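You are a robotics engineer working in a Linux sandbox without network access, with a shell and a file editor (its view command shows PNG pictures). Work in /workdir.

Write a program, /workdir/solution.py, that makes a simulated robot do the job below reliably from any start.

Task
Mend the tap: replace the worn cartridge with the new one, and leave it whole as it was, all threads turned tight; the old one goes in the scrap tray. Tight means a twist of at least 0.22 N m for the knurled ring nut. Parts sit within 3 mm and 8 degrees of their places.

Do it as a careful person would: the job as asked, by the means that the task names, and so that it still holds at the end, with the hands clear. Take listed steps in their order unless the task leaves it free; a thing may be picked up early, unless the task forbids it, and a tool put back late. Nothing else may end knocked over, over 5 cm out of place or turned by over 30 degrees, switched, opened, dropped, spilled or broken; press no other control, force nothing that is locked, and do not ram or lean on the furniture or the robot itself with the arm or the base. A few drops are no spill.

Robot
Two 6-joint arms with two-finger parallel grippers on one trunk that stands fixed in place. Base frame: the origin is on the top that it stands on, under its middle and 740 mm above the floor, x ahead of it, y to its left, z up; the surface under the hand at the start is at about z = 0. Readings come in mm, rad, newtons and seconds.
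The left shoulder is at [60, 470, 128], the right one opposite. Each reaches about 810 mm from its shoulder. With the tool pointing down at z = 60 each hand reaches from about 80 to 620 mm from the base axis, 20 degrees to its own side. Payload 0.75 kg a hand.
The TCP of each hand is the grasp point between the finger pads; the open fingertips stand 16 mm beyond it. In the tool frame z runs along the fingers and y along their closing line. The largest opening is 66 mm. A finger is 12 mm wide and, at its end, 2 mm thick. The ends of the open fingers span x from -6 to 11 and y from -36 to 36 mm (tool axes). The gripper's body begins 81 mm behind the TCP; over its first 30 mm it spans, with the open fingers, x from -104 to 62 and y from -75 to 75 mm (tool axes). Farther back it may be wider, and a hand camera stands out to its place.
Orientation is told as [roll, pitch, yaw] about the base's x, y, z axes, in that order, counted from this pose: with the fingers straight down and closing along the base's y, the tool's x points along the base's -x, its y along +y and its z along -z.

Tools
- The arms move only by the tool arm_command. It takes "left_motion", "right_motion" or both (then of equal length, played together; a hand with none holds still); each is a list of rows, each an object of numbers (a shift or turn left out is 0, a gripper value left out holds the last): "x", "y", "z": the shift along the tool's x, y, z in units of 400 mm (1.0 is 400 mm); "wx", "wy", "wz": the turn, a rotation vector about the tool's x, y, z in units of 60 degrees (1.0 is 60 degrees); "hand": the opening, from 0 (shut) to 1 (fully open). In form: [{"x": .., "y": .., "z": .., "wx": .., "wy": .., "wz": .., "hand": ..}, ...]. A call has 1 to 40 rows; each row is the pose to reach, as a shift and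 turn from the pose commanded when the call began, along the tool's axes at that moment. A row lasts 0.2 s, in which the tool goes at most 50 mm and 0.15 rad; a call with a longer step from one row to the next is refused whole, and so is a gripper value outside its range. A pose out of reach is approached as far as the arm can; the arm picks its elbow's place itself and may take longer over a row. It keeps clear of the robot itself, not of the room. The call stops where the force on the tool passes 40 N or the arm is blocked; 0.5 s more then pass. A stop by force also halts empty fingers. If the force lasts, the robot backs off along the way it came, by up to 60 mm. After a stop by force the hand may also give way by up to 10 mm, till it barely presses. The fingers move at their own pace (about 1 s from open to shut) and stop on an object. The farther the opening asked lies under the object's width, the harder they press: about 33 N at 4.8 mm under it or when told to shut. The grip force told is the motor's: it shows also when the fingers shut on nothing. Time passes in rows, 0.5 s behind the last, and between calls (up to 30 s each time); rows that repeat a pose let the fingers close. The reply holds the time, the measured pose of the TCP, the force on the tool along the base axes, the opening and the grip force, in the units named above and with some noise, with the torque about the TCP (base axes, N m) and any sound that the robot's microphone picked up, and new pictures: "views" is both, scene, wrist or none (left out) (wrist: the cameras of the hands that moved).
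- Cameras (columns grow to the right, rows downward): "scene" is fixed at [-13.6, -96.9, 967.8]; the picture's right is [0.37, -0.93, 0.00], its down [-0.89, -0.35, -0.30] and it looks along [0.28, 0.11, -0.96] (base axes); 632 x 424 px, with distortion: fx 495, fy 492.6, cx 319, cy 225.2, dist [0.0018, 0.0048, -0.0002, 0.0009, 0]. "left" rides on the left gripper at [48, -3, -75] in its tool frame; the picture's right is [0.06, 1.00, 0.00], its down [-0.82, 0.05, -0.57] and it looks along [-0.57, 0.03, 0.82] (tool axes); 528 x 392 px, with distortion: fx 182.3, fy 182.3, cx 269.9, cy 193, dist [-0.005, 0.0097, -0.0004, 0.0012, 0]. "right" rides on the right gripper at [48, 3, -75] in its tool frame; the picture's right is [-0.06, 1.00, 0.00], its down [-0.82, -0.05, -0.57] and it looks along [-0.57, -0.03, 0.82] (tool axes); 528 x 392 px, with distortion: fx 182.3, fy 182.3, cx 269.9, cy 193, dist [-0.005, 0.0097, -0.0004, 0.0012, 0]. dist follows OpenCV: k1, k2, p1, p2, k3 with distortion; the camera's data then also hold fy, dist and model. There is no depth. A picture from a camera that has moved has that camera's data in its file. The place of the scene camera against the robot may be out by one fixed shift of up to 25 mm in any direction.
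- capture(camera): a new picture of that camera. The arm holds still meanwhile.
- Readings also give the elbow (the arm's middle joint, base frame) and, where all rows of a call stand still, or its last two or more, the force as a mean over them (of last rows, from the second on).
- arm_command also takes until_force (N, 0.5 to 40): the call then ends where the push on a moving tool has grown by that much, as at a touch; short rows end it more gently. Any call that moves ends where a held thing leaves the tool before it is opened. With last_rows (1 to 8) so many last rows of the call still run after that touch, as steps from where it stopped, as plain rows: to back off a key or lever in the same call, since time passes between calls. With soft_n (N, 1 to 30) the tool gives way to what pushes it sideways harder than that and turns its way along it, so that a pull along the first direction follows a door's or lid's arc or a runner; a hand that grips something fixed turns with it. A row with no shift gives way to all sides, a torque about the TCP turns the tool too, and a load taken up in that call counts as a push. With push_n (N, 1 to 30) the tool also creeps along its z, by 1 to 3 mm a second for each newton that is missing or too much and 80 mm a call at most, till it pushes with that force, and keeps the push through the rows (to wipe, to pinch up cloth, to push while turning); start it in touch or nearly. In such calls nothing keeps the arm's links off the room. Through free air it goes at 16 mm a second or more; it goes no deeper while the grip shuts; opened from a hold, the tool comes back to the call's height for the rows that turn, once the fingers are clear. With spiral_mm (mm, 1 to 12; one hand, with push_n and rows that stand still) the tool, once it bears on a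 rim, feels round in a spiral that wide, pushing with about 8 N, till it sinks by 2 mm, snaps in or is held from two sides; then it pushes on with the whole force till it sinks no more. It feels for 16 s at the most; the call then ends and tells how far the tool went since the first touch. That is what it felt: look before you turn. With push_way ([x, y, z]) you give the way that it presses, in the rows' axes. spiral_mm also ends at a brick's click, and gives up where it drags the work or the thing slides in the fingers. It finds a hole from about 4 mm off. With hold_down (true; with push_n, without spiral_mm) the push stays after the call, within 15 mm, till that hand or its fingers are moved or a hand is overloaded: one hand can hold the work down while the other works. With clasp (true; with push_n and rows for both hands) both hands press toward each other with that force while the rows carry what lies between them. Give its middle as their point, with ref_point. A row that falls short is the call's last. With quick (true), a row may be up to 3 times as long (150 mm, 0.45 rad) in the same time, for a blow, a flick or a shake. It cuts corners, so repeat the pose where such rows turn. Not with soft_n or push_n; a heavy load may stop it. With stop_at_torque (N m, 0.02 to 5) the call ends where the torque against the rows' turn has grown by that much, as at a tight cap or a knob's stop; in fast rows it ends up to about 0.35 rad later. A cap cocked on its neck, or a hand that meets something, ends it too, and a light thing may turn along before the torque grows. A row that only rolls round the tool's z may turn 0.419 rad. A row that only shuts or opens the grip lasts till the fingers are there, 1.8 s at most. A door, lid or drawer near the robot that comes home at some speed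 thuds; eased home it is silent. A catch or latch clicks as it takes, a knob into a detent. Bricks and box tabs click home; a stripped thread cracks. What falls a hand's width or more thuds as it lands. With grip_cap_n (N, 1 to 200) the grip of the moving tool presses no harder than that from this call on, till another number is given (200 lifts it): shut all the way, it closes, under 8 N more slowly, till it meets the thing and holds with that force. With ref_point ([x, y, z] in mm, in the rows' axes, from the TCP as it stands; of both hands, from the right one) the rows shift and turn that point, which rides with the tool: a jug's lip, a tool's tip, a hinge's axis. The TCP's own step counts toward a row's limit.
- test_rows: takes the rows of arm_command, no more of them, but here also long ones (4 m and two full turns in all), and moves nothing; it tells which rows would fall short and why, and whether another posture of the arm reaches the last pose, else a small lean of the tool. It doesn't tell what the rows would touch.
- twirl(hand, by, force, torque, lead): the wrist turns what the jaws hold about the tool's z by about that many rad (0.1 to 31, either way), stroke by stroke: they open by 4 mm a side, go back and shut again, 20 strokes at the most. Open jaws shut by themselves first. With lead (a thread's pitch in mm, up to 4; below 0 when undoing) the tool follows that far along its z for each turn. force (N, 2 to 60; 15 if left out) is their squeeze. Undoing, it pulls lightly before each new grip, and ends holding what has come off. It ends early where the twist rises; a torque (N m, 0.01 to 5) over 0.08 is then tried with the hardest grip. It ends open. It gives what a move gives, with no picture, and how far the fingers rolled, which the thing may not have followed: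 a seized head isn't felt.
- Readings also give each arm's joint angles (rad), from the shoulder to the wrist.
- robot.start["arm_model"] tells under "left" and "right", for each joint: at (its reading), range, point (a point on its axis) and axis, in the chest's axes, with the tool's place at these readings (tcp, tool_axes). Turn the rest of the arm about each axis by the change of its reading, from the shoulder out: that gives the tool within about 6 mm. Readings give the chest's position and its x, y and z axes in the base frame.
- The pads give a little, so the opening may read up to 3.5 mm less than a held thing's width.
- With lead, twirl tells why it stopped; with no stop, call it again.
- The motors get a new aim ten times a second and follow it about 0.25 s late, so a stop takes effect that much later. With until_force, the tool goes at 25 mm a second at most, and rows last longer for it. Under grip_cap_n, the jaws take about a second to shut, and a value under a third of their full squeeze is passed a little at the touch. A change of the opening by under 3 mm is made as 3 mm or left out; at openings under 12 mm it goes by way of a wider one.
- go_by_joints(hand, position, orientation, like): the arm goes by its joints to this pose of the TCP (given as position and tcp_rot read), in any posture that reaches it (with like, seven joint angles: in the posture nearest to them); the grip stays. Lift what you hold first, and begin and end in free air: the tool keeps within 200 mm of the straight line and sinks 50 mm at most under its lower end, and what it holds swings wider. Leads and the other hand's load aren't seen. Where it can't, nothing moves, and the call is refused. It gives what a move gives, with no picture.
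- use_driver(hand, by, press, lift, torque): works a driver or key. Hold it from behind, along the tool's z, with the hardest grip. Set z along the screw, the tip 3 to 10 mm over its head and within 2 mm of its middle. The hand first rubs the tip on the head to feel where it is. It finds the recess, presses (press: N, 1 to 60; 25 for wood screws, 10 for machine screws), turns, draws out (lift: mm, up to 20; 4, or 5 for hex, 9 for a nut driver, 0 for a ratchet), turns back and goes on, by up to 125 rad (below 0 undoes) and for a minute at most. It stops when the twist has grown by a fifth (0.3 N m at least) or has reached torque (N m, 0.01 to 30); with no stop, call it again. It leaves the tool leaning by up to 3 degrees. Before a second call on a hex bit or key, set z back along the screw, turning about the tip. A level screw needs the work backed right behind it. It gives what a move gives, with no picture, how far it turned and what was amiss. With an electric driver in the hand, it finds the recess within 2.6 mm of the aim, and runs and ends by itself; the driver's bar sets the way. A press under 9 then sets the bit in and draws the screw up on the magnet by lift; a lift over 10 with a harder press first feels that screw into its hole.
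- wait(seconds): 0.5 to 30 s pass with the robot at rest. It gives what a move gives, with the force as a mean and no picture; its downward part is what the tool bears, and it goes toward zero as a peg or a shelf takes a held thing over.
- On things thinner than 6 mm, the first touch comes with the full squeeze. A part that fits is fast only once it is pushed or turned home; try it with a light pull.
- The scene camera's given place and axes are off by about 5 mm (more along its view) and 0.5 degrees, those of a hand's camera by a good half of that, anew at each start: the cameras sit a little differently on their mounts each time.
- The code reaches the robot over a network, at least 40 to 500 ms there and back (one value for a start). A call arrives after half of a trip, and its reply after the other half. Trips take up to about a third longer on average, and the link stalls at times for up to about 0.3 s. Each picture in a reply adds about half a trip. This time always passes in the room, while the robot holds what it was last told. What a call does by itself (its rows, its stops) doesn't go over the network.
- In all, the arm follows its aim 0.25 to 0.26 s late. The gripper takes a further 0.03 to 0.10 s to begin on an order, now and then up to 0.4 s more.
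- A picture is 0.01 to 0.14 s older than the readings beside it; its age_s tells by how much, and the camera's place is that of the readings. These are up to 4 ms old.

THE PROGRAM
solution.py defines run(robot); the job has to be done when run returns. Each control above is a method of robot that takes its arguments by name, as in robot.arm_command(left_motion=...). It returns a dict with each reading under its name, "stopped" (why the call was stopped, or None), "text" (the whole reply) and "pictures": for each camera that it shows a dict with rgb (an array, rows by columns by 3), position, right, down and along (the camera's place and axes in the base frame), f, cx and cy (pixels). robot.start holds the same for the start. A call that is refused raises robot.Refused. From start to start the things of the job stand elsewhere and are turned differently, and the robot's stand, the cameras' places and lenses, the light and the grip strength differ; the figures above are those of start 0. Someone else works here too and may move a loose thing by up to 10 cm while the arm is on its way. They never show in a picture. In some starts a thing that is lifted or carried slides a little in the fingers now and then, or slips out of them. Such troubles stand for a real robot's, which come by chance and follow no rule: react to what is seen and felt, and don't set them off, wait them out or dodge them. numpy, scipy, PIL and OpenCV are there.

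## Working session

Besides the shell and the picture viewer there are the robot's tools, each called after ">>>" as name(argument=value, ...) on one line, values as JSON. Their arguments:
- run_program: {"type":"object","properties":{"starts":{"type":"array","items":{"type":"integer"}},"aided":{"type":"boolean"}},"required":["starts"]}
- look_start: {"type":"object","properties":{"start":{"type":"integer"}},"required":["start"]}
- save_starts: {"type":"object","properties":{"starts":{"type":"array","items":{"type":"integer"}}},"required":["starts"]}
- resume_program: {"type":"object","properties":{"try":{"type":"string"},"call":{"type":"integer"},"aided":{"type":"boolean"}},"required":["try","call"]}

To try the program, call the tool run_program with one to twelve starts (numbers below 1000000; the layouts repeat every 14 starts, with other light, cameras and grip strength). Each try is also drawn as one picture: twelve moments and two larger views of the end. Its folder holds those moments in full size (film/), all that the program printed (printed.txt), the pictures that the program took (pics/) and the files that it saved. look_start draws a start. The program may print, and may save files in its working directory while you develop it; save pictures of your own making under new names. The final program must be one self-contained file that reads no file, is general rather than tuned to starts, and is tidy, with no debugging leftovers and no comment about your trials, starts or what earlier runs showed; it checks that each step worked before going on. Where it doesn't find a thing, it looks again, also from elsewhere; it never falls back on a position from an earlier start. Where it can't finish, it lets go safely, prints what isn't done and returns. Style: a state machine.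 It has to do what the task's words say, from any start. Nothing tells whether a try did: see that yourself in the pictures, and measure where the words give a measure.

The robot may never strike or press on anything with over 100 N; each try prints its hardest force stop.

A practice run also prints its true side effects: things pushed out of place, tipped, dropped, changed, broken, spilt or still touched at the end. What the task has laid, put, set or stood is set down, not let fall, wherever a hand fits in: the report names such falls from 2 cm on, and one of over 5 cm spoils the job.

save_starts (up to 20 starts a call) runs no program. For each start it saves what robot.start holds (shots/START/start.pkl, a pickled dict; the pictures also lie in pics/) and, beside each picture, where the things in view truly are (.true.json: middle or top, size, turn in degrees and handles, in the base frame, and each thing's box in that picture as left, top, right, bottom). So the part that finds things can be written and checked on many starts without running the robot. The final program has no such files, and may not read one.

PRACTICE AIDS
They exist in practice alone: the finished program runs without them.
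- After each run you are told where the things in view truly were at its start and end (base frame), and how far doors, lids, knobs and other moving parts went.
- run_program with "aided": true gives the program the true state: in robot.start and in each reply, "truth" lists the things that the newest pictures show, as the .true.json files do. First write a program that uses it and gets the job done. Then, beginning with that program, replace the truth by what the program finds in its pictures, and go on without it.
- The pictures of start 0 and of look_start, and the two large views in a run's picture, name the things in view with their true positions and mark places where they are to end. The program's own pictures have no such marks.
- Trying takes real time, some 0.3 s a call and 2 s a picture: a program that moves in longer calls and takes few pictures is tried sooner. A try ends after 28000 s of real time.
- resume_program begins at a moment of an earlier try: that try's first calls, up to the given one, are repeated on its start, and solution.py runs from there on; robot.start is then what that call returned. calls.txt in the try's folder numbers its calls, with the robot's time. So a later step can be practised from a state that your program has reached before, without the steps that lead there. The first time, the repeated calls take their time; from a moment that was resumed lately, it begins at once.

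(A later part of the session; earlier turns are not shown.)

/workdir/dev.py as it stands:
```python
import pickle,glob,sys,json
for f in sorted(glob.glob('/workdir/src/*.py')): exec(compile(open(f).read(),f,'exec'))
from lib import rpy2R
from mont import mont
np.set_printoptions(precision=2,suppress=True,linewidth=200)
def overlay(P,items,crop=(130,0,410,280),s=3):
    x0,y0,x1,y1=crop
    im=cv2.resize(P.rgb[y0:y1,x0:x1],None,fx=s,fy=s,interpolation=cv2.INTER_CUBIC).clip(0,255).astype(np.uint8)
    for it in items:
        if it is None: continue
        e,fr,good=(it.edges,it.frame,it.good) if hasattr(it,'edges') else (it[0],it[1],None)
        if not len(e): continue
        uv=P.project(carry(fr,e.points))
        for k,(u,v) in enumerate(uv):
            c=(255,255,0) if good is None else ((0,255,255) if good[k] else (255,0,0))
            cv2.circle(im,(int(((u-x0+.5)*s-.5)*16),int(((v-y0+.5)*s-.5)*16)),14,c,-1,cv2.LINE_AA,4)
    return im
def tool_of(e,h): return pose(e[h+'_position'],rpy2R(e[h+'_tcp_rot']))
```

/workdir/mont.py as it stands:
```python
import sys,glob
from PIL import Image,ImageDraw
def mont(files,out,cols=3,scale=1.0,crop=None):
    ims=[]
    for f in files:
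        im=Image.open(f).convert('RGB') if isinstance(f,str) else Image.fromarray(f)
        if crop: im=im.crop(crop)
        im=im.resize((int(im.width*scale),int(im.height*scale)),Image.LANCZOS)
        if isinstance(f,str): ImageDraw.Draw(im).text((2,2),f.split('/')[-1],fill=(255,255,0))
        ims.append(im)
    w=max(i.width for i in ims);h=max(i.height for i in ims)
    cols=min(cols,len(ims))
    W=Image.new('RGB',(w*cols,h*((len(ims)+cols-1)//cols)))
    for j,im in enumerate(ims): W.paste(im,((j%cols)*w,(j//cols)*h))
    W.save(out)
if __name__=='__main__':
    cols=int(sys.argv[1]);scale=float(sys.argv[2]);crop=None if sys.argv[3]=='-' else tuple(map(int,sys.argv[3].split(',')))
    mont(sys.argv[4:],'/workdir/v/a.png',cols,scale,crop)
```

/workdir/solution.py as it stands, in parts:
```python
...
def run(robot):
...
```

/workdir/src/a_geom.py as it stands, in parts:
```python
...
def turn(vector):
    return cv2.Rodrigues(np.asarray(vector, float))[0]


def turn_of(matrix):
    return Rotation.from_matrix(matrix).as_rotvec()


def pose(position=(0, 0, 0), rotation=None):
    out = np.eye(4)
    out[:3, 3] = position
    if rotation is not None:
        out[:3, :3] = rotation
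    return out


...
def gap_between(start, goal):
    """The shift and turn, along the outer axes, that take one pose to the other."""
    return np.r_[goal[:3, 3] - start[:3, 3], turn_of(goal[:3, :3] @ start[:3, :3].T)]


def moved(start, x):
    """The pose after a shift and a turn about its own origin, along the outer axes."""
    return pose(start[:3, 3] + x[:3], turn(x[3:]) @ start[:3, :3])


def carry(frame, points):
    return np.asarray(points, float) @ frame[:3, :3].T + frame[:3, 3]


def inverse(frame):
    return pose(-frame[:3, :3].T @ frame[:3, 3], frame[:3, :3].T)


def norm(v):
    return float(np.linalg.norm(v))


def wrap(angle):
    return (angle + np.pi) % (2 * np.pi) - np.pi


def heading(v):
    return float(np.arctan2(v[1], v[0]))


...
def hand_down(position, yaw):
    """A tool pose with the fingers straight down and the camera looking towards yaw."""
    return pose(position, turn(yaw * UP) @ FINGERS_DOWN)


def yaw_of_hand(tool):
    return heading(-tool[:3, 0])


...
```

View /workdir/v/a.png

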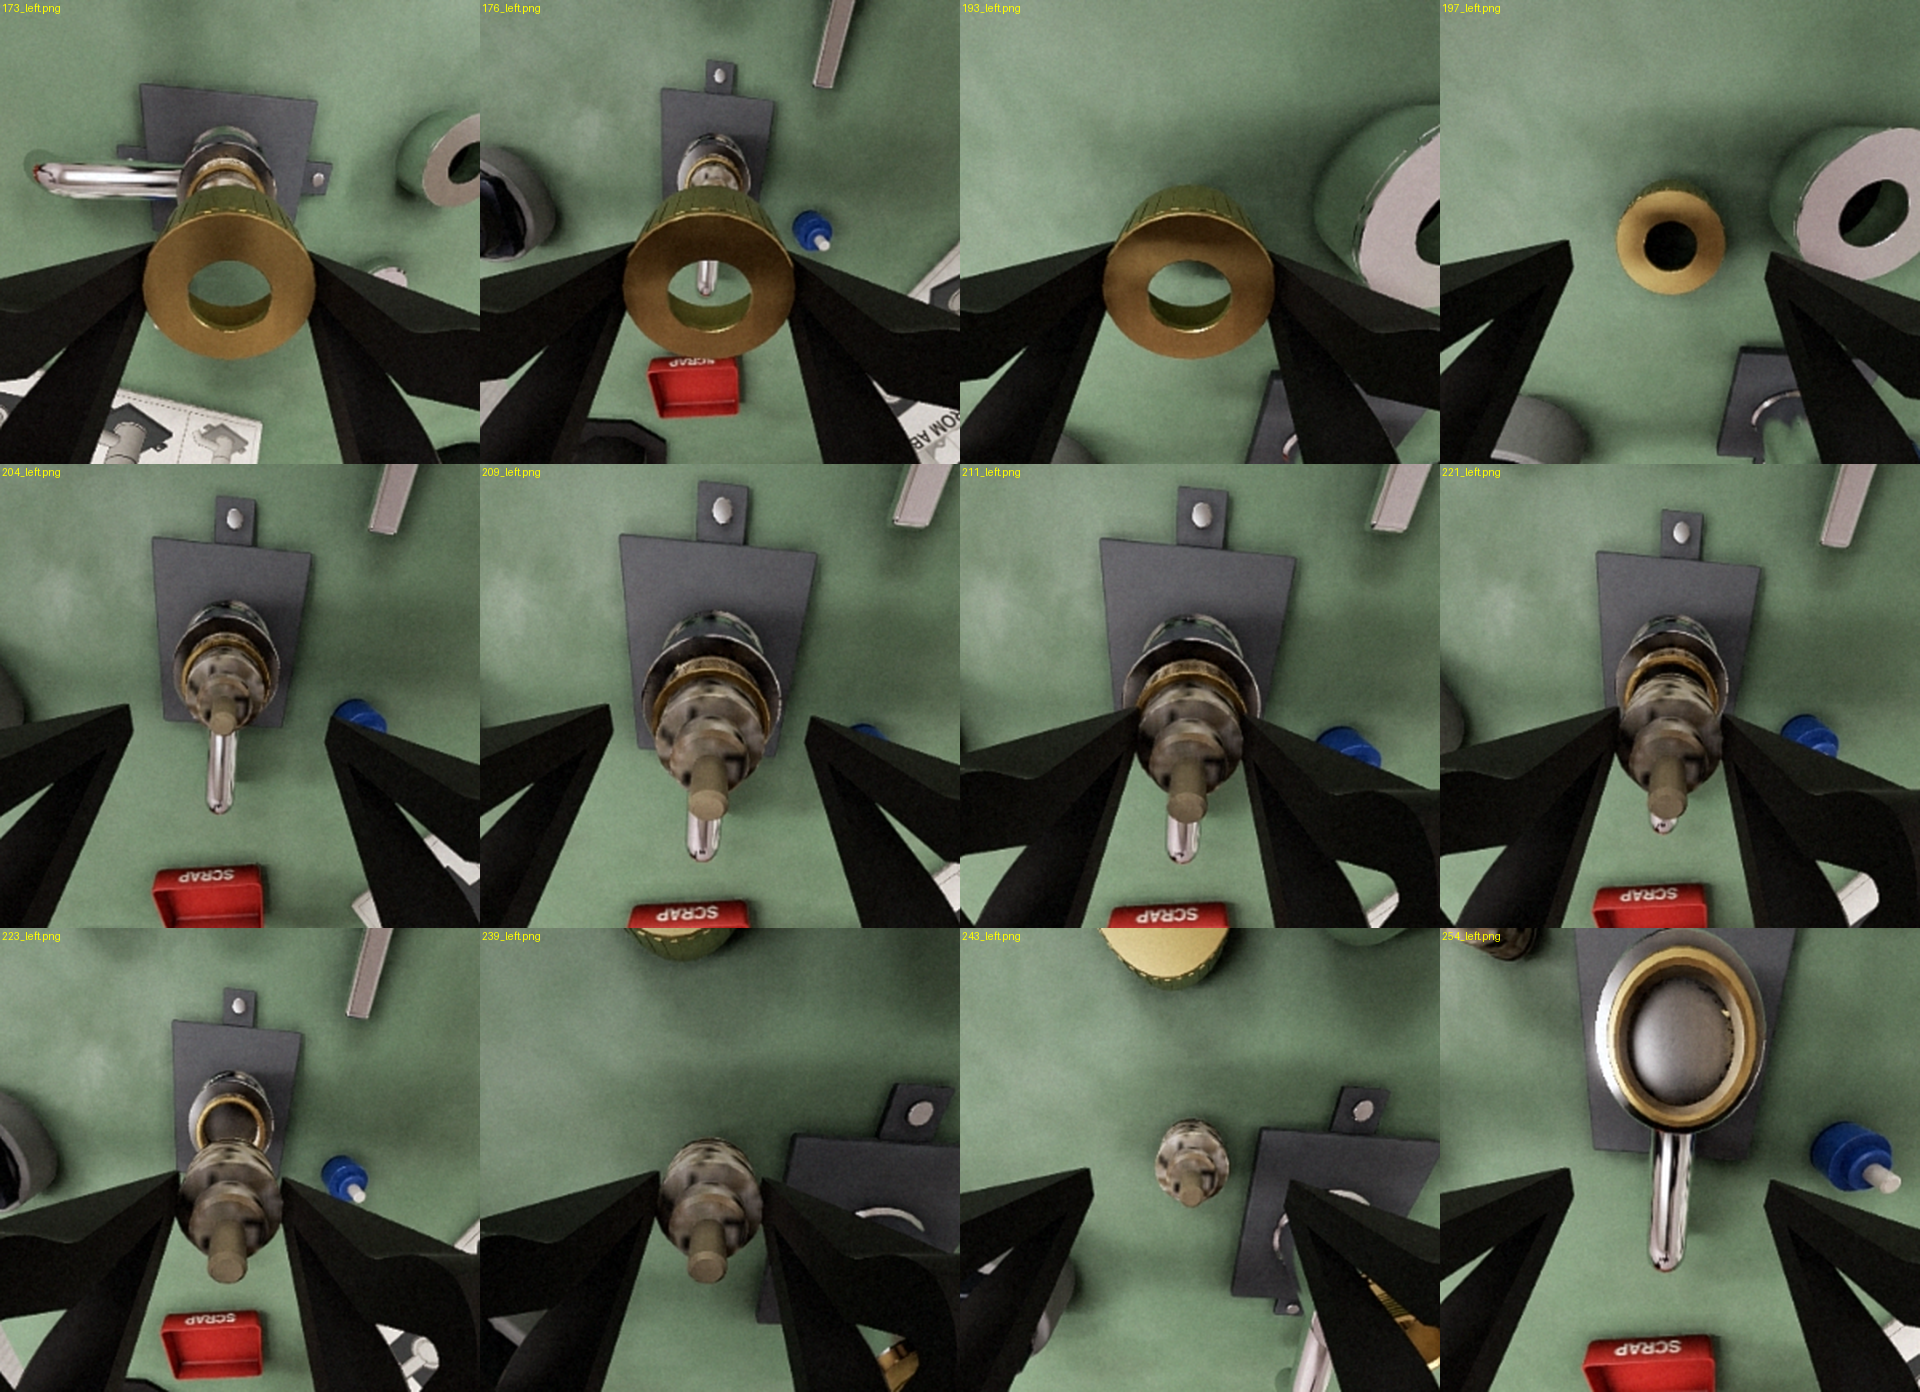

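```bash
cd /workdir; cat > src/c_arm.py <<'E'


# ---------------------------------------------------------------- the arms

JOINTS = [0, 1, 3, 4, 5, 6]
PLAY = np.array([3.0, 11.0, 7.0, 3.0, 3.0, 3.0]) * 1e-3
OPEN = 66.0


class Chain:
    """The kinematics of one arm."""

    def __init__(self, start, side):
        model = start["arm_model"][side]
        chest = pose(start["chest position"], np.array(start["chest axes"]).T)
        u, _, vt = np.linalg.svd(np.array(model["tool_axes"]).T)
        self.rest = chest @ pose(model["tcp"], u @ vt)
        self.at = np.array(model["at"], float)[JOINTS]
        self.limits = np.array(model["range"], float)[JOINTS]
        self.points = carry(chest, np.array(model["point"])[JOINTS])
        self.axes = np.array(model["axis"])[JOINTS] @ chest[:3, :3].T
        self.axes /= np.linalg.norm(self.axes, axis=1)[:, None]
        self.shoulder = self.points[0]

    def forward(self, joints):
        """The tool's pose and the Jacobian."""
        frame, points, axes = np.eye(4), [], []
        for point, axis, angle in zip(self.points, self.axes, joints - self.at):
            points.append(carry(frame, point))
            axes.append(frame[:3, :3] @ axis)
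            rotation = turn(axis * angle)
            frame = frame @ pose(point - rotation @ point, rotation)
        tool, axes = frame @ self.rest, np.array(axes)
        return tool, np.vstack([np.cross(axes, tool[:3, 3] - np.array(points)).T, axes.T])

    def solve(self, goal):
        """The joint angles for a pose with the fingers pointing roughly down; None if it is out of reach."""
        joints = self.at.copy()
        joints[0] += wrap(heading(goal[:3, 3] - self.shoulder) - heading(self.rest[:3, 3] - self.shoulder))
        for _ in range(25):
            tool, jacobian = self.forward(joints)
            twist = turn_of(tool[:3, :3].T @ goal[:3, :3])[2]
            if abs(twist) > 0.3:
                joints[5] += twist * np.sign(jacobian[3:, 5] @ tool[:3, 2])
                continue
            change = np.linalg.lstsq(jacobian, gap_between(tool, goal), rcond=None)[0]
            joints += change / max(1, np.abs(change).max() / 0.3)
            if np.abs(change).max() < 1e-5:
                joints[5] = wrap(joints[5])
                return joints
        return None
E
python3 - <<'E'
from dev import *
s=pickle.load(open('shots/0/start.pkl','rb'))
for h in('left','right'):
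    c=Chain(s,h);print(c.at,c.limits.T,c.points,c.axes,c.rest,sep='\n')
    print(c.solve(hand_down([215,50,105],-90*DEG)),c.solve(hand_down([215,50,105],90*DEG)),c.solve(hand_down([215,50,220],0)))
    p=c.rest; print('tcp off roll axis',np.cross(p[:3,3]-c.points[5],c.axes[5]),np.cross(p[:3,2],c.axes[5]))
E
cat runs/004_start0/solution.py | head -60; sed -n 1,60p runs/004_start0/printed.txt | cut -c1-200
```

```text
[1.05 0.31 0.95 0.   1.9  1.05]
[[-3.05 -1.82  0.03 -3.05 -1.83 -3.05]
 [ 3.05  1.22  3.11  3.05  2.2   3.05]]
[[ 60.09 469.98  80.  ]
 [ 60.09 469.98 128.  ]
 [132.84 341.75 396.  ]
 [226.67 176.31 457.8 ]
 [273.64  93.59 488.8 ]
 [272.74  95.09 384.  ]]
[[ 0.    0.   -1.  ]
 [ 0.87  0.49  0.  ]
 [ 0.87  0.49  0.  ]
 [-0.47  0.83 -0.31]
 [ 0.87  0.49 -0.  ]
 [ 0.01 -0.01  1.  ]]
[[ -1.     0.    -0.01 272.04]
 [  0.     1.     0.01  96.39]
 [  0.01   0.01  -1.   289.  ]
 [  0.     0.     0.     1.  ]]
[ 1.22  0.35  1.5  -0.    1.29 -0.35] [1.22 0.35 1.5  0.   1.29 2.79] [1.22 0.31 1.18 0.   1.65 1.22]
tcp off roll axis [-0.04 -0.08 -0.  ] [-0. -0. -0.]
[ 0.88  0.17  1.14 -0.    1.84  0.88]
[[-3.05 -1.82  0.03 -3.05 -1.83 -3.05]
 [ 3.05  1.22  3.11  3.05  2.2   3.05]]
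[[  59.71 -470.02   80.  ]
 [  59.71 -470.02  128.  ]
 [ 129.75 -385.15  413.4 ]
 [ 253.01 -235.9   463.9 ]
 [ 314.54 -161.23  489.1 ]
 [ 313.54 -162.53  384.4 ]]
[[ 0.    0.    1.  ]
 [-0.77  0.64  0.  ]
 [-0.77  0.64  0.  ]
 [ 0.62  0.75  0.25]
 [-0.77  0.64 -0.  ]
 [-0.01 -0.01 -1.  ]]
[[  -1.     -0.     -0.01  312.73]
 [  -0.      1.     -0.01 -163.73]
 [   0.01   -0.01   -1.    289.4 ]
 [   0.      0.      0.      1.  ]]
[1.28 0.72 0.88 0.   1.54 2.85] [ 1.28  0.72  0.88 -0.    1.54 -0.29] None
tcp off roll axis [ 0.05  0.12 -0.  ] [ 0.  0. -0.]
import sys,os
sys.path.insert(0,'/workdir')
from lib import *
def run(robot):
    x=X(robot)
    T={t['name']:t for t in robot.start['truth']}
    tap=np.array(T['chrome shroud']['centre'])
    h='left' if tap[1]>0 else 'right'; o='right' if h=='left' else 'left'
    sg=1 if h=='left' else -1
    x.to(o,[300,-400*sg,300],down(0))
    p=np.array([tap[0],tap[1],200]);R=down(-60*sg)
    r=x.call('go_by_joints',hand=h,position=list(map(float,p)),orientation=list(map(float,R2rpy(R))))
    print(r['text']); x.cmd[h]=(p,R)
    rng=np.random.default_rng(0)
    L=[]
    def rec(tag): L.append((tag,x.cmd[h],{k:v for k,v in x.last.items() if k not in('pictures','arm_model')}))
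    rec('gbj')
    x.call('wait',seconds=2);rec('wait')
    for i in range(30):
        x.to(h,p+rng.uniform(-25,25,3),Rv(rng.uniform(-.1,.1,3))@R,step=rng.choice([5,15,40]));rec('rand')
        if i%5==0: x.call('wait',seconds=2);rec('wait')
    for ax in range(3):
        x.to(h,p,R);rec('home')
        for s in (1,-1):
            for i in range(14):
                x.rel(h,np.eye(3)[ax]*1.5*s);rec(f'ax{ax}')
    pickle.dump((h,{k:v for k,v in robot.start.items() if k!='pictures'},L),open('dyn.pkl','wb'))
t: 3.7
left_position: [215.2, 51.0, 197.5]
left_tcp_rot: [0.001, 0.012, -1.042]
left_contact_force: [0.2, -0.7, 3.5]
left_wrist_torque: [0.2, 0.14, -0.01]
left_finger_gap: 66.0
left_finger_force: 0.1
left_joint angles: [1.215, 0.316, 0.0, 1.248, 0.002, 1.592, 0.171]
left_elbow: [112.2, 330.2, 395.0]
right_position: [303.1, -397.9, 300.4]
right_tcp_rot: [0.011, 0.004, -0.002]
right_contact_force: [5.2, 2.2, 4.0]
right_wrist_torque: [-0.07, 0.06, -0.04]
right_finger_gap: 66.0
right_finger_force: 0.1
right_joint angles: [0.279, -0.323, 0.0, 1.662, 0.012, 1.803, 0.283]
right_elbow: [22.8, -481.0, 431.1]
chest position: [-0.1, 0.0, 128.0]
chest axes: [[1.0, 0.0, 0.0], [0.0, 1.0, 0.0], [0.0, 0.0, 1.0]]
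```

```bash
cd /workdir; cat > an4.py <<'E'
from dev import *
import matplotlib
E
python3 -c "import matplotlib" ; cat > an4.py <<'E'
from dev import *
np.set_printoptions(precision=3,suppress=True,linewidth=200)
for run in('004_start0','004_start4'):
    h,s,L=pickle.load(open(f'runs/{run}/dyn.pkl','rb'));c=Chain(s,h)
    E=[];T=[];Q=[];tags=[]
    for tag,(p,R),e in L:
        q=np.array(e[h+'_joint angles'])[JOINTS];t,J=c.forward(q)
        err=np.linalg.solve(J,gap_between(tool_of(e,h),pose(p,R)))
        W=-np.r_[np.array(e[h+'_contact_force'])/1000,e[h+'_wrist_torque']]
        E.append(err);T.append(J.T@W);Q.append(q);tags.append(tag)
    E=np.array(E);T=np.array(T);Q=np.array(Q)
    for i in range(6):
        A=np.c_[E[:,i],np.ones(len(E))];k=np.linalg.lstsq(A,T[:,i],rcond=None)[0]
        print(run,i,'kp',k[0].round(1),'bias',k[1].round(2),'res',(T[:,i]-A@k).std().round(3),'e mrad',np.percentile(E[:,i],[3,50,97])*1e3,'tau',np.percentile(T[:,i],[3,50,97]))
    if run.endswith('0'):
        for k in range(len(L)):
            if tags[k].startswith('ax') and k%2==0: print(tags[k],L[k][1][0],L[k][2][h+'_position'],(E[k]*1e3).round(1),T[k].round(2))
E
python3 an4.py
```

```text
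004_start0 0 kp 35.8 bias 0.02 res 0.225 e mrad [-4.703  1.05   4.82 ] tau [-0.384  0.043  0.434]
004_start0 1 kp -21.1 bias -0.5 res 0.757 e mrad [-36.34  -10.317  -2.086] tau [-1.477 -0.094  1.246]
004_start0 2 kp 229.8 bias 1.66 res 1.426 e mrad [-23.059  -7.801   8.128] tau [-3.116  0.146  3.365]
004_start0 3 kp 14.9 bias 0.0 res 0.117 e mrad [-5.116  0.506  5.661] tau [-0.195  0.013  0.227]
004_start0 4 kp -226.5 bias 0.01 res 1.147 e mrad [-7.796 -0.454  9.686] tau [-2.011 -0.023  2.311]
004_start0 5 kp 2.8 bias -0.0 res 0.02 e mrad [-5.166  2.854  6.336] tau [-0.03   0.001  0.04 ]
ax0 [218.  50. 200.] [216.6, 50.3, 186.2] [ -2.6 -21.7 -13.9  -0.2   4.1   1.3] [-0.47 -0.36  1.03 -0.1   0.94  0.01]
ax0 [221.  50. 200.] [219.8, 51.3, 186.6] [ -1.6 -17.6 -18.6   0.3   5.8   2.3] [-0.01 -1.72 -1.93  0.1  -0.53  0.03]
ax0 [224.  50. 200.] [222.5, 50.6, 192.1] [ -3.  -12.   -8.4   0.8  -0.9   0.9] [-0.33 -0.91 -2.29 -0.19 -1.24  0.  ]
ax0 [227.  50. 200.] [225.5, 50.9, 193.6] [-3.  -7.8 -9.7  1.5  0.1  0.8] [-0.16 -0.39 -1.85 -0.05 -1.26 -0.01]
ax0 [230.  50. 200.] [228.5, 49.9, 193.6] [ -3.9 -11.3  -4.3   1.6  -1.8  -0. ] [ 0.24 -0.74 -2.82  0.06 -1.76 -0.03]
ax0 [233.  50. 200.] [231.1, 50.3, 192.6] [ -4.3 -10.8  -8.4   1.4  -0.1  -0.4] [-0.22 -0.56 -2.99 -0.13 -2.1  -0.04]
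ax0 [236.  50. 200.] [234.2, 50.5, 193.3] [ -3.2  -7.7 -10.8  -0.1   2.4  -0.4] [-0.25 -0.9  -2.99 -0.14 -1.83 -0.01]
ax0 [233.  50. 200.] [234.4, 50.5, 193.4] [  3.2 -12.4  -3.3   0.1  -0.5   6.1] [-0.05 -0.35 -1.07 -0.04 -0.63  0.  ]
ax0 [230.  50. 200.] [231.4, 50.0, 192.5] [  2.6 -16.6  -0.    0.5  -2.7   4.5] [-0.19  1.08  2.11 -0.13  1.04 -0.01]
ax0 [227.  50. 200.] [229.0, 50.6, 189.7] [  4.4 -20.8  -3.    0.5  -2.5   6.2] [0.27 0.7  2.35 0.17 1.45 0.01]
ax0 [224.  50. 200.] [225.6, 49.9, 188.0] [  2.9 -26.1  -0.9   0.7  -3.5   5.8] [0.47 0.33 2.77 0.21 1.93 0.01]
ax0 [221.  50. 200.] [222.3, 49.7, 186.1] [  2.  -28.9  -3.    1.   -1.6   3.9] [0.2  0.45 2.22 0.08 1.49 0.03]
ax0 [218.  50. 200.] [220.7, 49.8, 185.4] [  5.6 -32.   -0.7  -0.3  -2.6   7.5] [ 0.25  0.09  2.93  0.11  2.29 -0.  ]
ax0 [215.  50. 200.] [217.0, 48.8, 185.5] [  2.7 -34.7   3.7   1.2  -4.6   4.6] [-0.39  0.09  2.91 -0.14  2.25  0.02]
ax1 [215.   51.5 200. ] [215.8, 51.4, 186.4] [  1.1 -29.1  -2.2   1.2  -4.4   3. ] [-0.27  0.11  3.02 -0.11  2.2   0.01]
ax1 [215.   54.5 200. ] [215.4, 52.4, 186.4] [ -1.3 -35.5   7.4   1.1  -7.6   0.6] [-0.27  0.11  3.44 -0.16  2.56 -0.01]
ax1 [215.   57.5 200. ] [214.4, 55.3, 186.7] [ -3.5 -34.6   6.6   1.   -7.7  -1.6] [-0.    0.12  3.16  0.01  2.3  -0.02]
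ax1 [215.   60.5 200. ] [214.0, 58.5, 187.2] [ -4.4 -31.7   3.7   1.5  -5.7  -0.5] [-0.24  0.07  3.02 -0.13  2.18  0.01]
ax1 [215.   63.5 200. ] [213.7, 61.4, 187.3] [ -4.3 -31.4   3.3  -0.4  -5.3  -0.4] [-0.23 -0.26  2.94 -0.1   2.27 -0.05]
ax1 [215.   66.5 200. ] [213.8, 64.6, 186.2] [ -4.  -31.2  -1.   -0.4  -1.2  -0.1] [-0.26  0.41  3.24 -0.13  2.15 -0.  ]
ax1 [215.   69.5 200. ] [213.6, 67.5, 186.9] [ -4.6 -31.    0.8  -0.3  -3.2  -0.7] [-0.24  0.26  3.15 -0.16  2.2  -0.01]
ax1 [215.   69.5 200. ] [213.7, 69.2, 187.0] [ -3.  -25.4  -7.2  -0.1  -0.8   0.9] [ 0.31  0.1   1.53  0.16  0.93 -0.02]
ax1 [215.   66.5 200. ] [214.3, 67.6, 190.5] [ -1.1 -15.  -10.3   1.1  -0.2   2.7] [ 0.18 -1.46 -2.33  0.07 -0.86 -0.01]
ax1 [215.   63.5 200. ] [214.9, 65.5, 193.2] [  0.6  -5.  -15.6   1.7   5.1   5.4] [-0.18 -0.75 -2.86 -0.09 -1.67  0.01]
ax1 [215.   60.5 200. ] [216.2, 62.4, 192.7] [  4.   -8.3 -12.4   0.4   3.4   4.8] [ 0.1  -0.85 -2.81  0.04 -1.61  0.03]
ax1 [215.   57.5 200. ] [215.8, 59.5, 193.3] [  3.   -5.8 -13.9   0.6   4.4   3.8] [ 0.35 -0.96 -3.05  0.14 -1.76 -0.02]
ax1 [215.   54.5 200. ] [215.3, 56.5, 192.8] [  2.   -5.2 -16.5   0.6   6.4   2.8] [ 0.06 -0.92 -2.99 -0.   -1.71 -0.02]
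ax1 [215.   51.5 200. ] [216.0, 53.7, 193.4] [  3.7  -6.6 -12.3   0.2   1.7   4.6] [ 0.33 -0.99 -3.09  0.14 -1.81  0.03]
ax2 [215.  50. 203.] [215.7, 52.5, 195.7] [  3.5  -6.5 -14.9  -0.1   2.1   5.3] [ 0.25 -0.93 -2.82  0.12 -1.59  0.02]
ax2 [215.  50. 206.] [215.4, 52.2, 198.3] [  2.6  -6.9 -15.6  -0.1   3.2   4.4] [ 0.06 -0.73 -2.42  0.01 -1.43  0.02]
ax2 [215.  50. 209.] [215.0, 52.5, 199.2] [  1.4  -8.3 -20.6   1.2   5.4   3.3] [ 0.34 -1.02 -2.24  0.15 -1.1   0.01]
ax2 [215.  50. 212.] [215.3, 51.9, 204.2] [  2.2  -7.4 -15.2  -0.1   3.3   4. ] [ 0.16 -1.23 -3.14  0.08 -1.73  0.02]
ax2 [215.  50. 215.] [215.4, 51.5, 207.5] [  1.9  -7.2 -14.5   0.2   4.4   3.8] [-0.12 -0.56 -2.51 -0.05 -1.6   0.03]
ax2 [215.  50. 218.] [215.0, 52.2, 209.1] [  1.5  -6.9 -19.7   0.5   5.2   3.4] [ 0.28 -1.41 -2.86  0.15 -1.42  0.01]
ax2 [215.  50. 221.] [215.0, 51.8, 212.6] [  1.   -6.5 -18.5   0.8   5.6   2.9] [ 0.35 -0.99 -3.04  0.16 -1.82  0.03]
ax2 [215.  50. 218.] [215.3, 51.2, 212.6] [ 1.4 -7.4 -7.1  0.3 -1.8  3.3] [-0.06  1.09  1.54 -0.03  0.55 -0.02]
ax2 [215.  50. 215.] [215.4, 50.9, 210.2] [ 1.2 -7.4 -5.1  0.7 -1.8  3.1] [0.3  1.06 1.34 0.13 0.34 0.01]
ax2 [215.  50. 212.] [215.6, 50.5, 206.8] [ 1.4 -9.1 -3.7  0.7 -1.4  3.2] [-0.07  1.23  1.58 -0.02  0.43 -0.  ]
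ax2 [215.  50. 209.] [215.3, 51.1, 202.9] [ 1.4 -9.  -7.1  0.2 -1.2  3.2] [ 0.31  0.95  1.65  0.14  0.64 -0.02]
ax2 [215.  50. 206.] [215.6, 50.6, 200.5] [  1.6 -10.6  -2.6   0.3  -3.1   3.4] [-0.24  0.79  1.4  -0.15  0.55 -0.03]
ax2 [215.  50. 203.] [215.6, 50.7, 198.0] [  1.7 -10.4  -1.2   0.3  -4.6   3.5] [0.38 1.15 1.79 0.17 0.67 0.01]
ax2 [215.  50. 200.] [215.2, 51.0, 195.8] [ 1.1 -9.7  0.3  0.2 -7.9  3. ] [0.42 1.08 1.72 0.21 0.62 0.02]
004_start4 0 kp 20.0 bias -0.02 res 0.199 e mrad [-4.116 -0.827  4.746] tau [-0.381 -0.042  0.4  ]
004_start4 1 kp -20.6 bias -0.77 res 0.73 e mrad [-33.954 -21.315  -1.438] tau [-1.735 -0.497  0.797]
004_start4 2 kp 245.7 bias 2.4 res 1.461 e mrad [-23.641  -9.096   3.852] tau [-3.139 -0.373  3.354]
004_start4 3 kp 13.9 bias -0.01 res 0.095 e mrad [-3.848  1.102  6.235] tau [-0.175  0.002  0.207]
004_start4 4 kp -215.2 bias 0.61 res 1.399 e mrad [-7.408  1.614  9.651] tau [-2.021  0.464  2.481]
004_start4 5 kp 2.7 bias -0.01 res 0.024 e mrad [-5.401 -1.328  6.549] tau [-0.05 -0.01  0.04]Traceback (most recent call last):
  File "<string>", line 1, in <module>
    import matplotlib
ModuleNotFoundError: No module named 'matplotlib'
```

```bash
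cd /workdir; python3 - <<'E'
s=open('src/c_arm.py').read()
s=s.replace('''                joints[5] = wrap(joints[5])
                return joints
''','''                joints[5] = wrap(joints[5])
                return joints
''')
s+='''

class Link:
    """The robot's controls and its newest readings."""

    def __init__(self, robot):
        self.robot = robot
        self.readings = dict(robot.start)

    def call(self, control, **arguments):
        reply = getattr(self.robot, control)(**arguments)
        self.readings.update(reply)
        return reply


class Arm:
    """One arm.  Its poses are true ones, as far as the offsets of its joints are known."""

    def __init__(self, link, side):
        self.link, self.side = link, side
        self.chain = Chain(link.robot.start, side)
        self.offsets = np.zeros(6)
        self.slack = np.zeros(6)

    def value(self, name):
        return np.array(self.link.readings[f"{self.side}_{name}"], float)

    @property
    def joints(self):
        return self.value("joint angles")[JOINTS]

    @property
    def reading(self):
        return pose(self.value("position"), Rotation.from_euler("xyz", self.value("tcp_rot")).as_matrix() @ FINGERS_DOWN)

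    @property
    def gap(self):
        return float(self.value("finger_gap"))

    @property
    def tool(self):
        return self.reading @ self.error(self.joints, self.offsets)

    def error(self, joints, offsets):
        """The tool's true pose in the frame that is read."""
        return inverse(self.chain.forward(joints)[0]) @ self.chain.forward(joints + offsets)[0]

    def send(self, shifts, opening=None, **options):
        """Plays rows given as shifts and turns along the tool's axes; tells why the call was stopped, if it was."""
        rows = [dict(zip(("x", "y", "z", "wx", "wy", "wz"), map(float, np.r_[x[:3] / 400, x[3:] / (60 * DEG)])))
                for x in np.asarray(shifts, float)]
        if opening is not None:
            rows[0]["hand"] = float(np.clip(opening / OPEN, 0, 1))
        return self.link.call("arm_command", **{f"{self.side}_motion": rows}, **options)["stopped"]

    def follow(self, path, **options):
        """Moves along a list of poses, of which the first stands for the present one."""
        before = self.joints
        while len(path) > 1:
            shifts = []
            for frame in path[1:41]:
                x = gap_between(np.eye(4), inverse(path[0]) @ frame)
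                if norm(x[3:]) > 2.6:
                    break
                shifts.append(x)
            stopped = self.send(shifts, **options)
            if stopped:
                self.slack[:] = 0
                return stopped
            path = path[len(shifts):]
        self.slack = np.clip(self.slack + self.joints - before, -PLAY, PLAY)
        return None

    def go(self, goal, pace=40.0, **options):
        """Moves straight to a pose, turning the way round that the wrist allows."""
        joints = self.chain.solve(goal)
        start, goal = self.reading, goal @ inverse(self.error(self.joints if joints is None else joints, self.offsets))

        def bearing(position):
            return heading(position - self.chain.shoulder)

        def spin(t):
            return wrap(bearing(start[:3, 3] + t * shift) - bearing(start[:3, 3])) + t * roll

        shift = goal[:3, 3] - start[:3, 3]
        roll = wrap(yaw_of_hand(goal) - bearing(goal[:3, 3])) - wrap(yaw_of_hand(start) - bearing(start[:3, 3]))
        lean = turn_of(turn(-spin(1) * UP) @ goal[:3, :3] @ start[:3, :3].T)
        fine = np.linspace(0, 1, 21)
        rate = np.abs(np.diff([spin(t) for t in fine])).max() * 20 + norm(lean)
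        count = int(np.ceil(max(norm(shift) / pace, rate / 0.14, 0.01)))
        times = np.cumsum([0, 0.5] + [1] * (count - 1) + [0.5]) / count
        return self.follow([pose(start[:3, 3] + t * shift, turn(spin(t) * UP) @ turn(t * lean) @ start[:3, :3])
                            for t in times], **options)

    def step(self, change, pace=10.0, **options):
        """Makes a small shift and turn, allowing for the play that friction gives the joints."""
        before, jacobian = self.reading, self.chain.forward(self.joints)[1]
        wanted = np.linalg.solve(jacobian, change)
        share = np.clip(np.abs(wanted) / 1e-3, 0, 1)
        asked = wanted + share * (np.sign(wanted) * PLAY - self.slack)
        x = (jacobian @ asked).reshape(2, 3) @ before[:3, :3]
        count = int(np.ceil(max(norm(x[0]) / pace, norm(x[1]) / 0.1, 0.01)))
        stopped = self.send([x.ravel() * (k + 1) / count for k in range(count)], **options)
        done = np.linalg.solve(jacobian, gap_between(before, self.reading))
        self.slack = np.zeros(6) if stopped else np.clip(self.slack + asked - done, -PLAY, PLAY)
        return stopped
'''
open('src/c_arm.py','w').write(s)
E
cat > solution.py <<'E'
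import sys
sys.path.insert(0,'/workdir')
from dev import *
def run(robot):
    link=Link(robot);T={t['name']:t for t in robot.start['truth']}
    tap=np.array(T['chrome shroud']['centre']);h='left' if tap[1]>0 else 'right';sg=1 if h=='left' else -1
    a=Arm(link,h);o=Arm(link,'right' if sg>0 else 'left')
    o.go(hand_down([300,-400*sg,300],0))
    rng=np.random.default_rng(1);L=[]
    for i in range(10):
        g=hand_down(np.r_[tap[:2],220]+rng.uniform(-1,1,3)*[60,60,20]+[0,sg*40,0],rng.uniform(-2.5,.5)*sg)
        a.go(moved(g,np.r_[0,0,30,0,0,0]));a.go(g)
        for k in range(6):
            e=gap_between(a.tool,g);print(i,k,e[:3],e[3:]*1e3,a.slack*1e3)
            q=a.joints;r=a.reading
            a.step(e);L.append((q,r,a.reading))
E

```

```text
(no output)
```

>>> run_program(starts=[0,4], aided=true)

```text
start 0: the program ran to its end; ended at 86 s after 81 calls; force stops 0; side effects: none; picture: runs/012_start0/film.png
truly, at the start (base frame, mm): new cartridge middle [325.0, 1.0, 31.0], turned 120.0 degrees; chrome shroud middle [215.0, 50.0, 99.0], turned -90.0 degrees; tap lever middle [215.0, 18.0, 137.0], turned -90.0 degrees; scrap tray top [212.0, -259.0, 4.0], turned -172.0 degrees; scrap tray middle [212.0, -259.0, 15.0], turned -172.0 degrees; mixer tap leaflet middle [569.0, -110.0, 133.0], turned -110.0 degrees
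truly, at the end (base frame, mm): new cartridge middle [325.0, 1.0, 31.0], turned 120.0 degrees; chrome shroud middle [215.0, 50.0, 99.0], turned -90.0 degrees; tap lever middle [215.0, 18.0, 137.0], turned -90.0 degrees; scrap tray top [212.0, -259.0, 4.0], turned -172.0 degrees; scrap tray middle [212.0, -259.0, 15.0], turned -172.0 degrees; mixer tap leaflet middle [569.0, -110.0, 133.0], turned -110.0 degrees
0.43  2.24] [ -4.     7.62 -10.04] [ 1.56 -6.24  0.77  3.    2.39 -3.  ]
5 0 [-0.76 -0.35 -3.19] [ 4.51  2.15 -5.79] [ 2. 11.  7. -3. -3.  3.]
5 1 [-0.66  0.05 -0.59] [ 1.85  3.09 -2.79] [ 3.   11.    7.   -0.36 -1.58 -3.  ]
5 2 [1.14 0.45 0.81] [ 0.33 -5.37  0.22] [ 2.5  10.01  5.79 -2.04  3.   -3.  ]
5 3 [ 0.54  0.05 -0.59] [-0.96 -2.66  6.21] [ -0.49 -11.    -3.51  -3.    -1.47   2.79]
5 4 [-0.76 -0.25 -0.89] [-1.28  2.71  0.21] [ -0.69 -11.     7.     0.01  -3.     3.  ]
5 5 [-0.76 -0.05  0.21] [0.52 3.57 0.21] [  1.14 -10.45   5.48   3.    -0.07   3.  ]
6 0 [ 0.7  -0.83 -0.35] [-3.48 -4.68 -0.33] [ -3. -11.   7.  -3.  -3.  -3.]
6 1 [ 0.3   0.17 -0.25] [-0.   -0.    2.67] [  0.1  -11.     7.    -3.    -3.     0.37]
6 2 [-0.1   0.27  0.25] [ 4.37  3.6  -4.33] [-3.   -8.03  2.11 -2.14  3.   -1.85]
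6 3 [-0.1   0.27  0.25] [3.29 2.68 3.67] [-3.   11.   -7.    2.97  3.    0.24]
6 4 [1.3  0.17 0.35] [-0.69 -6.97  0.67] [-3.    9.9  -6.65 -2.64 -0.43  3.  ]
6 5 [-0.5  -0.93 -0.35] [-4.98  0.48 -6.33] [ -2.23 -11.    -0.06  -0.05  -3.    -2.49]
7 0 [ 1.28 -1.91  0.14] [-4.16 -0.85  3.59] [  3. -11.   7.   1.  -3.  -3.]
7 1 [0.38 0.79 1.14] [-4.7  -1.7  -0.41] [-3.    5.54 -4.61  2.11 -3.    0.81]
7 2 [-0.32  0.59  0.94] [-2.77 -0.58 -5.41] [ -2.89 -11.     7.     2.15  -3.    -3.  ]
7 3 [ 0.08  0.49 -0.46] [ 0.  -0.  -5.4] [ -2.94 -11.     7.     2.43  -3.    -3.  ]
7 4 [-0.32 -0.41 -1.56] [3.87 2.23 4.59] [-2.19 -7.02  7.    3.   -3.    2.36]
7 5 [-0.52 -0.01  0.54] [-2.77 -0.57  4.59] [ 3.    8.56  7.    3.   -3.    3.  ]
8 0 [-1.58  0.5  -5.38] [ 6.77  1.77 -6.11] [-3. 11.  7. -1. -3.  3.]
8 1 [-1.08 -0.1  -0.08] [-1.44 -2.44 -1.1 ] [ 3.    8.03  7.   -3.   -3.   -0.72]
8 2 [0.42 0.3  1.52] [-3.89  3.14  5.89] [ -0.66 -11.     4.11   1.53  -0.53   3.  ]
8 3 [0.92 0.1  1.12] [-2.44  1.43 -3.11] [ -3. -11.  -7.   3.   3.  -3.]
8 4 [1.02 0.1  0.32] [ 1.94  0.5  -1.11] [-3.   -8.39 -7.    2.6   3.   -3.  ]
8 5 [-0.18  0.7  -0.48] [2.91 0.75 0.89] [-3.   10.57 -4.85 -0.18  3.   -2.18]
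9 0 [-0.85 -0.17 -5.13] [ 4.24  0.19 -1.96] [ 3.    7.53  7.   -3.   -3.   -3.  ]
9 1 [0.15 0.93 1.57] [1.07 8.54 5.07] [-2.09 10.31  2.64  3.    3.    1.37]
9 2 [ 1.35 -0.17  1.37] [-3.67  3.39  6.05] [-3.   -7.27 -7.    3.    3.    1.24]
9 3 [ 0.15  0.23 -0.43] [ 4.49 -5.46 -1.95] [-0.23 -6.53 -7.   -3.    3.    3.  ]
9 4 [ 0.25  0.13 -0.63] [ 3.14 -6.94 -1.94] [ 3.   11.   -5.79 -3.    2.37  3.  ]
9 5 [-1.95 -0.17  0.77] [-2.34  4.85 -3.95] [ 3.    9.14  6.86  2.29 -0.05  1.26]

start 4: the program ran to its end; ended at 105 s after 81 calls; force stops 0; side effects: none; picture: runs/012_start4/film.png
truly, at the start (base frame, mm): new cartridge middle [277.0, -227.0, 31.0], turned -170.0 degrees; chrome shroud middle [215.0, -50.0, 99.0], turned -90.0 degrees; tap lever middle [215.0, -82.0, 137.0], turned -90.0 degrees; scrap tray top [225.0, -400.0, 4.0], turned -90.0 degrees; scrap tray middle [225.0, -400.0, 15.0], turned -90.0 degrees
truly, at the end (base frame, mm): chrome shroud middle [215.0, -50.0, 99.0], turned -90.0 degrees; tap lever middle [215.0, -82.0, 137.0], turned -90.0 degrees; scrap tray middle [225.0, -400.0, 15.0], turned -90.0 degrees
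 -1.94 -11.     7.     0.1   -3.     0.86]
5 0 [-1.46 -0.95 -4.59] [-8.9  -2.39  7.81] [-3. 11.  7. -3. -3.  3.]
5 1 [-0.36 -0.25  0.81] [ 2.13  4.53 -6.21] [  1.   -10.21   5.85   2.    -0.49   1.31]
5 2 [-0.46 -0.65 -0.79] [2.09 6.75 0.78] [ -3.   -11.    -1.91   3.     1.03  -0.96]
5 3 [-0.26 -0.75 -0.79] [-6.23 -1.47  0.8 ] [ -1.21 -10.39   7.    -1.19  -0.59  -2.04]
5 4 [ 2.04 -0.35  1.11] [2.66 0.95 0.79] [-2.99  3.51  2.09 -0.88  3.   -3.  ]
5 5 [ 1.54 -0.05  1.11] [ 0.52 -3.57  0.79] [-3.   10.66 -7.    0.07  3.   -3.  ]
6 0 [-1.3  -2.93  6.15] [10.66 -5.95 -6.64] [ 3. 11.  7. -1. -3. -3.]
6 1 [ 0.4   1.57 -6.75] [-12.8    7.82   6.38] [ 1.78  5.12  4.68 -0.65 -1.85 -2.91]
6 2 [ 1.6   1.37 -9.15] [-16.31   2.46   6.36] [ 2.69 11.    0.91 -2.24 -3.   -3.  ]
6 3 [-0.3  -0.43 -0.85] [-0.2   1.99  1.33] [ 2.28  9.3   7.   -1.29 -3.   -3.  ]
6 4 [ 0.5  -1.03 -0.65] [-1.7  -3.18  0.32] [ -1.17 -11.     7.    -0.63  -3.    -3.  ]
6 5 [-1.2   0.07  1.85] [3.79 2.38 2.32] [ -1.22 -11.     5.44   0.88  -0.71  -3.  ]
7 0 [ 0.38 -1.11 -4.36] [-2.18  6.95 -1.6 ] [-3. -9.  7. -1. -3. -3.]
7 1 [-0.72 -0.71  2.24] [-4.2  -6.36 -1.61] [  1.35 -11.     0.3   -3.     3.     2.13]
7 2 [ 0.58 -0.01  2.14] [ 2.2  -3.34 -2.6 ] [  2.94 -11.    -7.    -3.     3.     3.  ]
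7 3 [ 0.48 -0.31 -1.86] [-0.57 -2.77 -2.6 ] [  2.6 -11.    1.4  -3.   -3.    3. ]
7 4 [-0.92 -0.51 -0.66] [-0.52  4.44  3.4 ] [  2.47 -11.     7.     1.18  -3.    -0.15]
7 5 [ 0.58 -0.21 -0.76] [-2.24 -3.87 -2.6 ] [  2.16 -10.55   7.    -1.33  -3.    -0.24]
8 0 [-2.08 -1.3   2.12] [10.61 -6.89  4.08] [-3.   -0.98  7.    2.   -3.    3.  ]
8 1 [ 1.32  0.4  -1.18] [-4.34  3.19  3.1 ] [ 0.08 -3.78  0.09 -1.76  1.93 -3.  ]
8 2 [ 1.52  0.   -1.08] [-6.02  4.66  3.1 ] [-3. 11. -7.  3.  3. -3.]
8 3 [-0.38  0.2  -2.58] [-5.34 -0.7  -3.89] [-0.84 11.   -2.69  0.31  0.49  2.82]
8 4 [-0.78  0.4   0.12] [ 2.68  2.41 -5.89] [ 3.   10.11  7.    0.26 -3.    3.  ]
8 5 [0.12 0.2  0.92] [ 1.94 -0.5   3.11] [ 2.81 -8.61  4.37  3.   -2.05 -0.28]
9 0 [ 0.45  1.63 -1.23] [ 4.3   1.24 -3.04] [  3. -11.   7.   1.  -3.  -3.]
9 1 [0.05 0.13 1.07] [-1.47 -1.35 -0.05] [-2.19 11.    0.44  1.32  2.05  3.  ]
9 2 [0.15 0.23 0.97] [ 1.35 -1.47 -0.05] [ 2.32 10.73 -7.   -3.    3.    3.  ]
9 3 [-1.15 -0.57  0.77] [2.22 2.02 8.95] [ 3.    0.78 -4.25 -0.51  2.63 -3.  ]
9 4 [ 1.15 -0.77  0.77] [ 0.55 -3.56  0.95] [  1.37 -11.     7.    -0.32   0.77  -3.  ]
9 5 [ 0.15 -0.27 -0.23] [-0.62  2.15 -1.05] [ -3.   -10.99   7.    -1.07   1.9   -3.  ]
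```

```bash
cd /workdir; python3 - <<'E'
import pickle
from mont import mont
import numpy as np
ims=[]
for r in('005','006'):
    L=pickle.load(open(f'runs/{r}_start0/log.pkl','rb'))
    for i,e in enumerate(L):
        if e['cam']=='left':
            print(r,i,e['tag'],e['left_position'],e['left_finger_gap']); ims.append(np.asarray(e['pic']['rgb'],np.uint8))
mont(ims[:15],'v/a.png',5,1.25,(120,20,420,392))
E
```

```text
005 0  [209.4, 55.6, 140.1] 66.0
005 1  [214.1, 57.3, 140.4] 40.0
005 2  [209.7, 55.4, 202.0] 36.6
005 4  [297.9, 221.0, 42.0] 36.6
005 5  [299.8, 219.2, 21.9] 36.6
005 6  [299.3, 219.2, 21.9] 66.0
005 7  [298.4, 219.6, 74.7] 66.0
005 8  [209.1, 54.1, 154.2] 66.0
005 9  [210.3, 56.0, 105.9] 66.0
005 10  [214.1, 57.2, 106.0] 54.6
005 11  [212.4, 57.0, 133.7] 54.6
006 0  [211.9, 57.6, 184.6] 54.6
006 1  [190.1, 220.7, 53.4] 54.6
006 2  [189.1, 223.4, 81.8] 65.4
006 3  [213.2, 55.5, 154.9] 65.4
006 4  [212.6, 55.9, 103.2] 65.4
006 5  [214.6, 49.7, 103.2] 65.7
006 6  [214.7, 47.8, 100.6] 65.7
006 7  [213.4, 49.9, 93.6] 52.1
```

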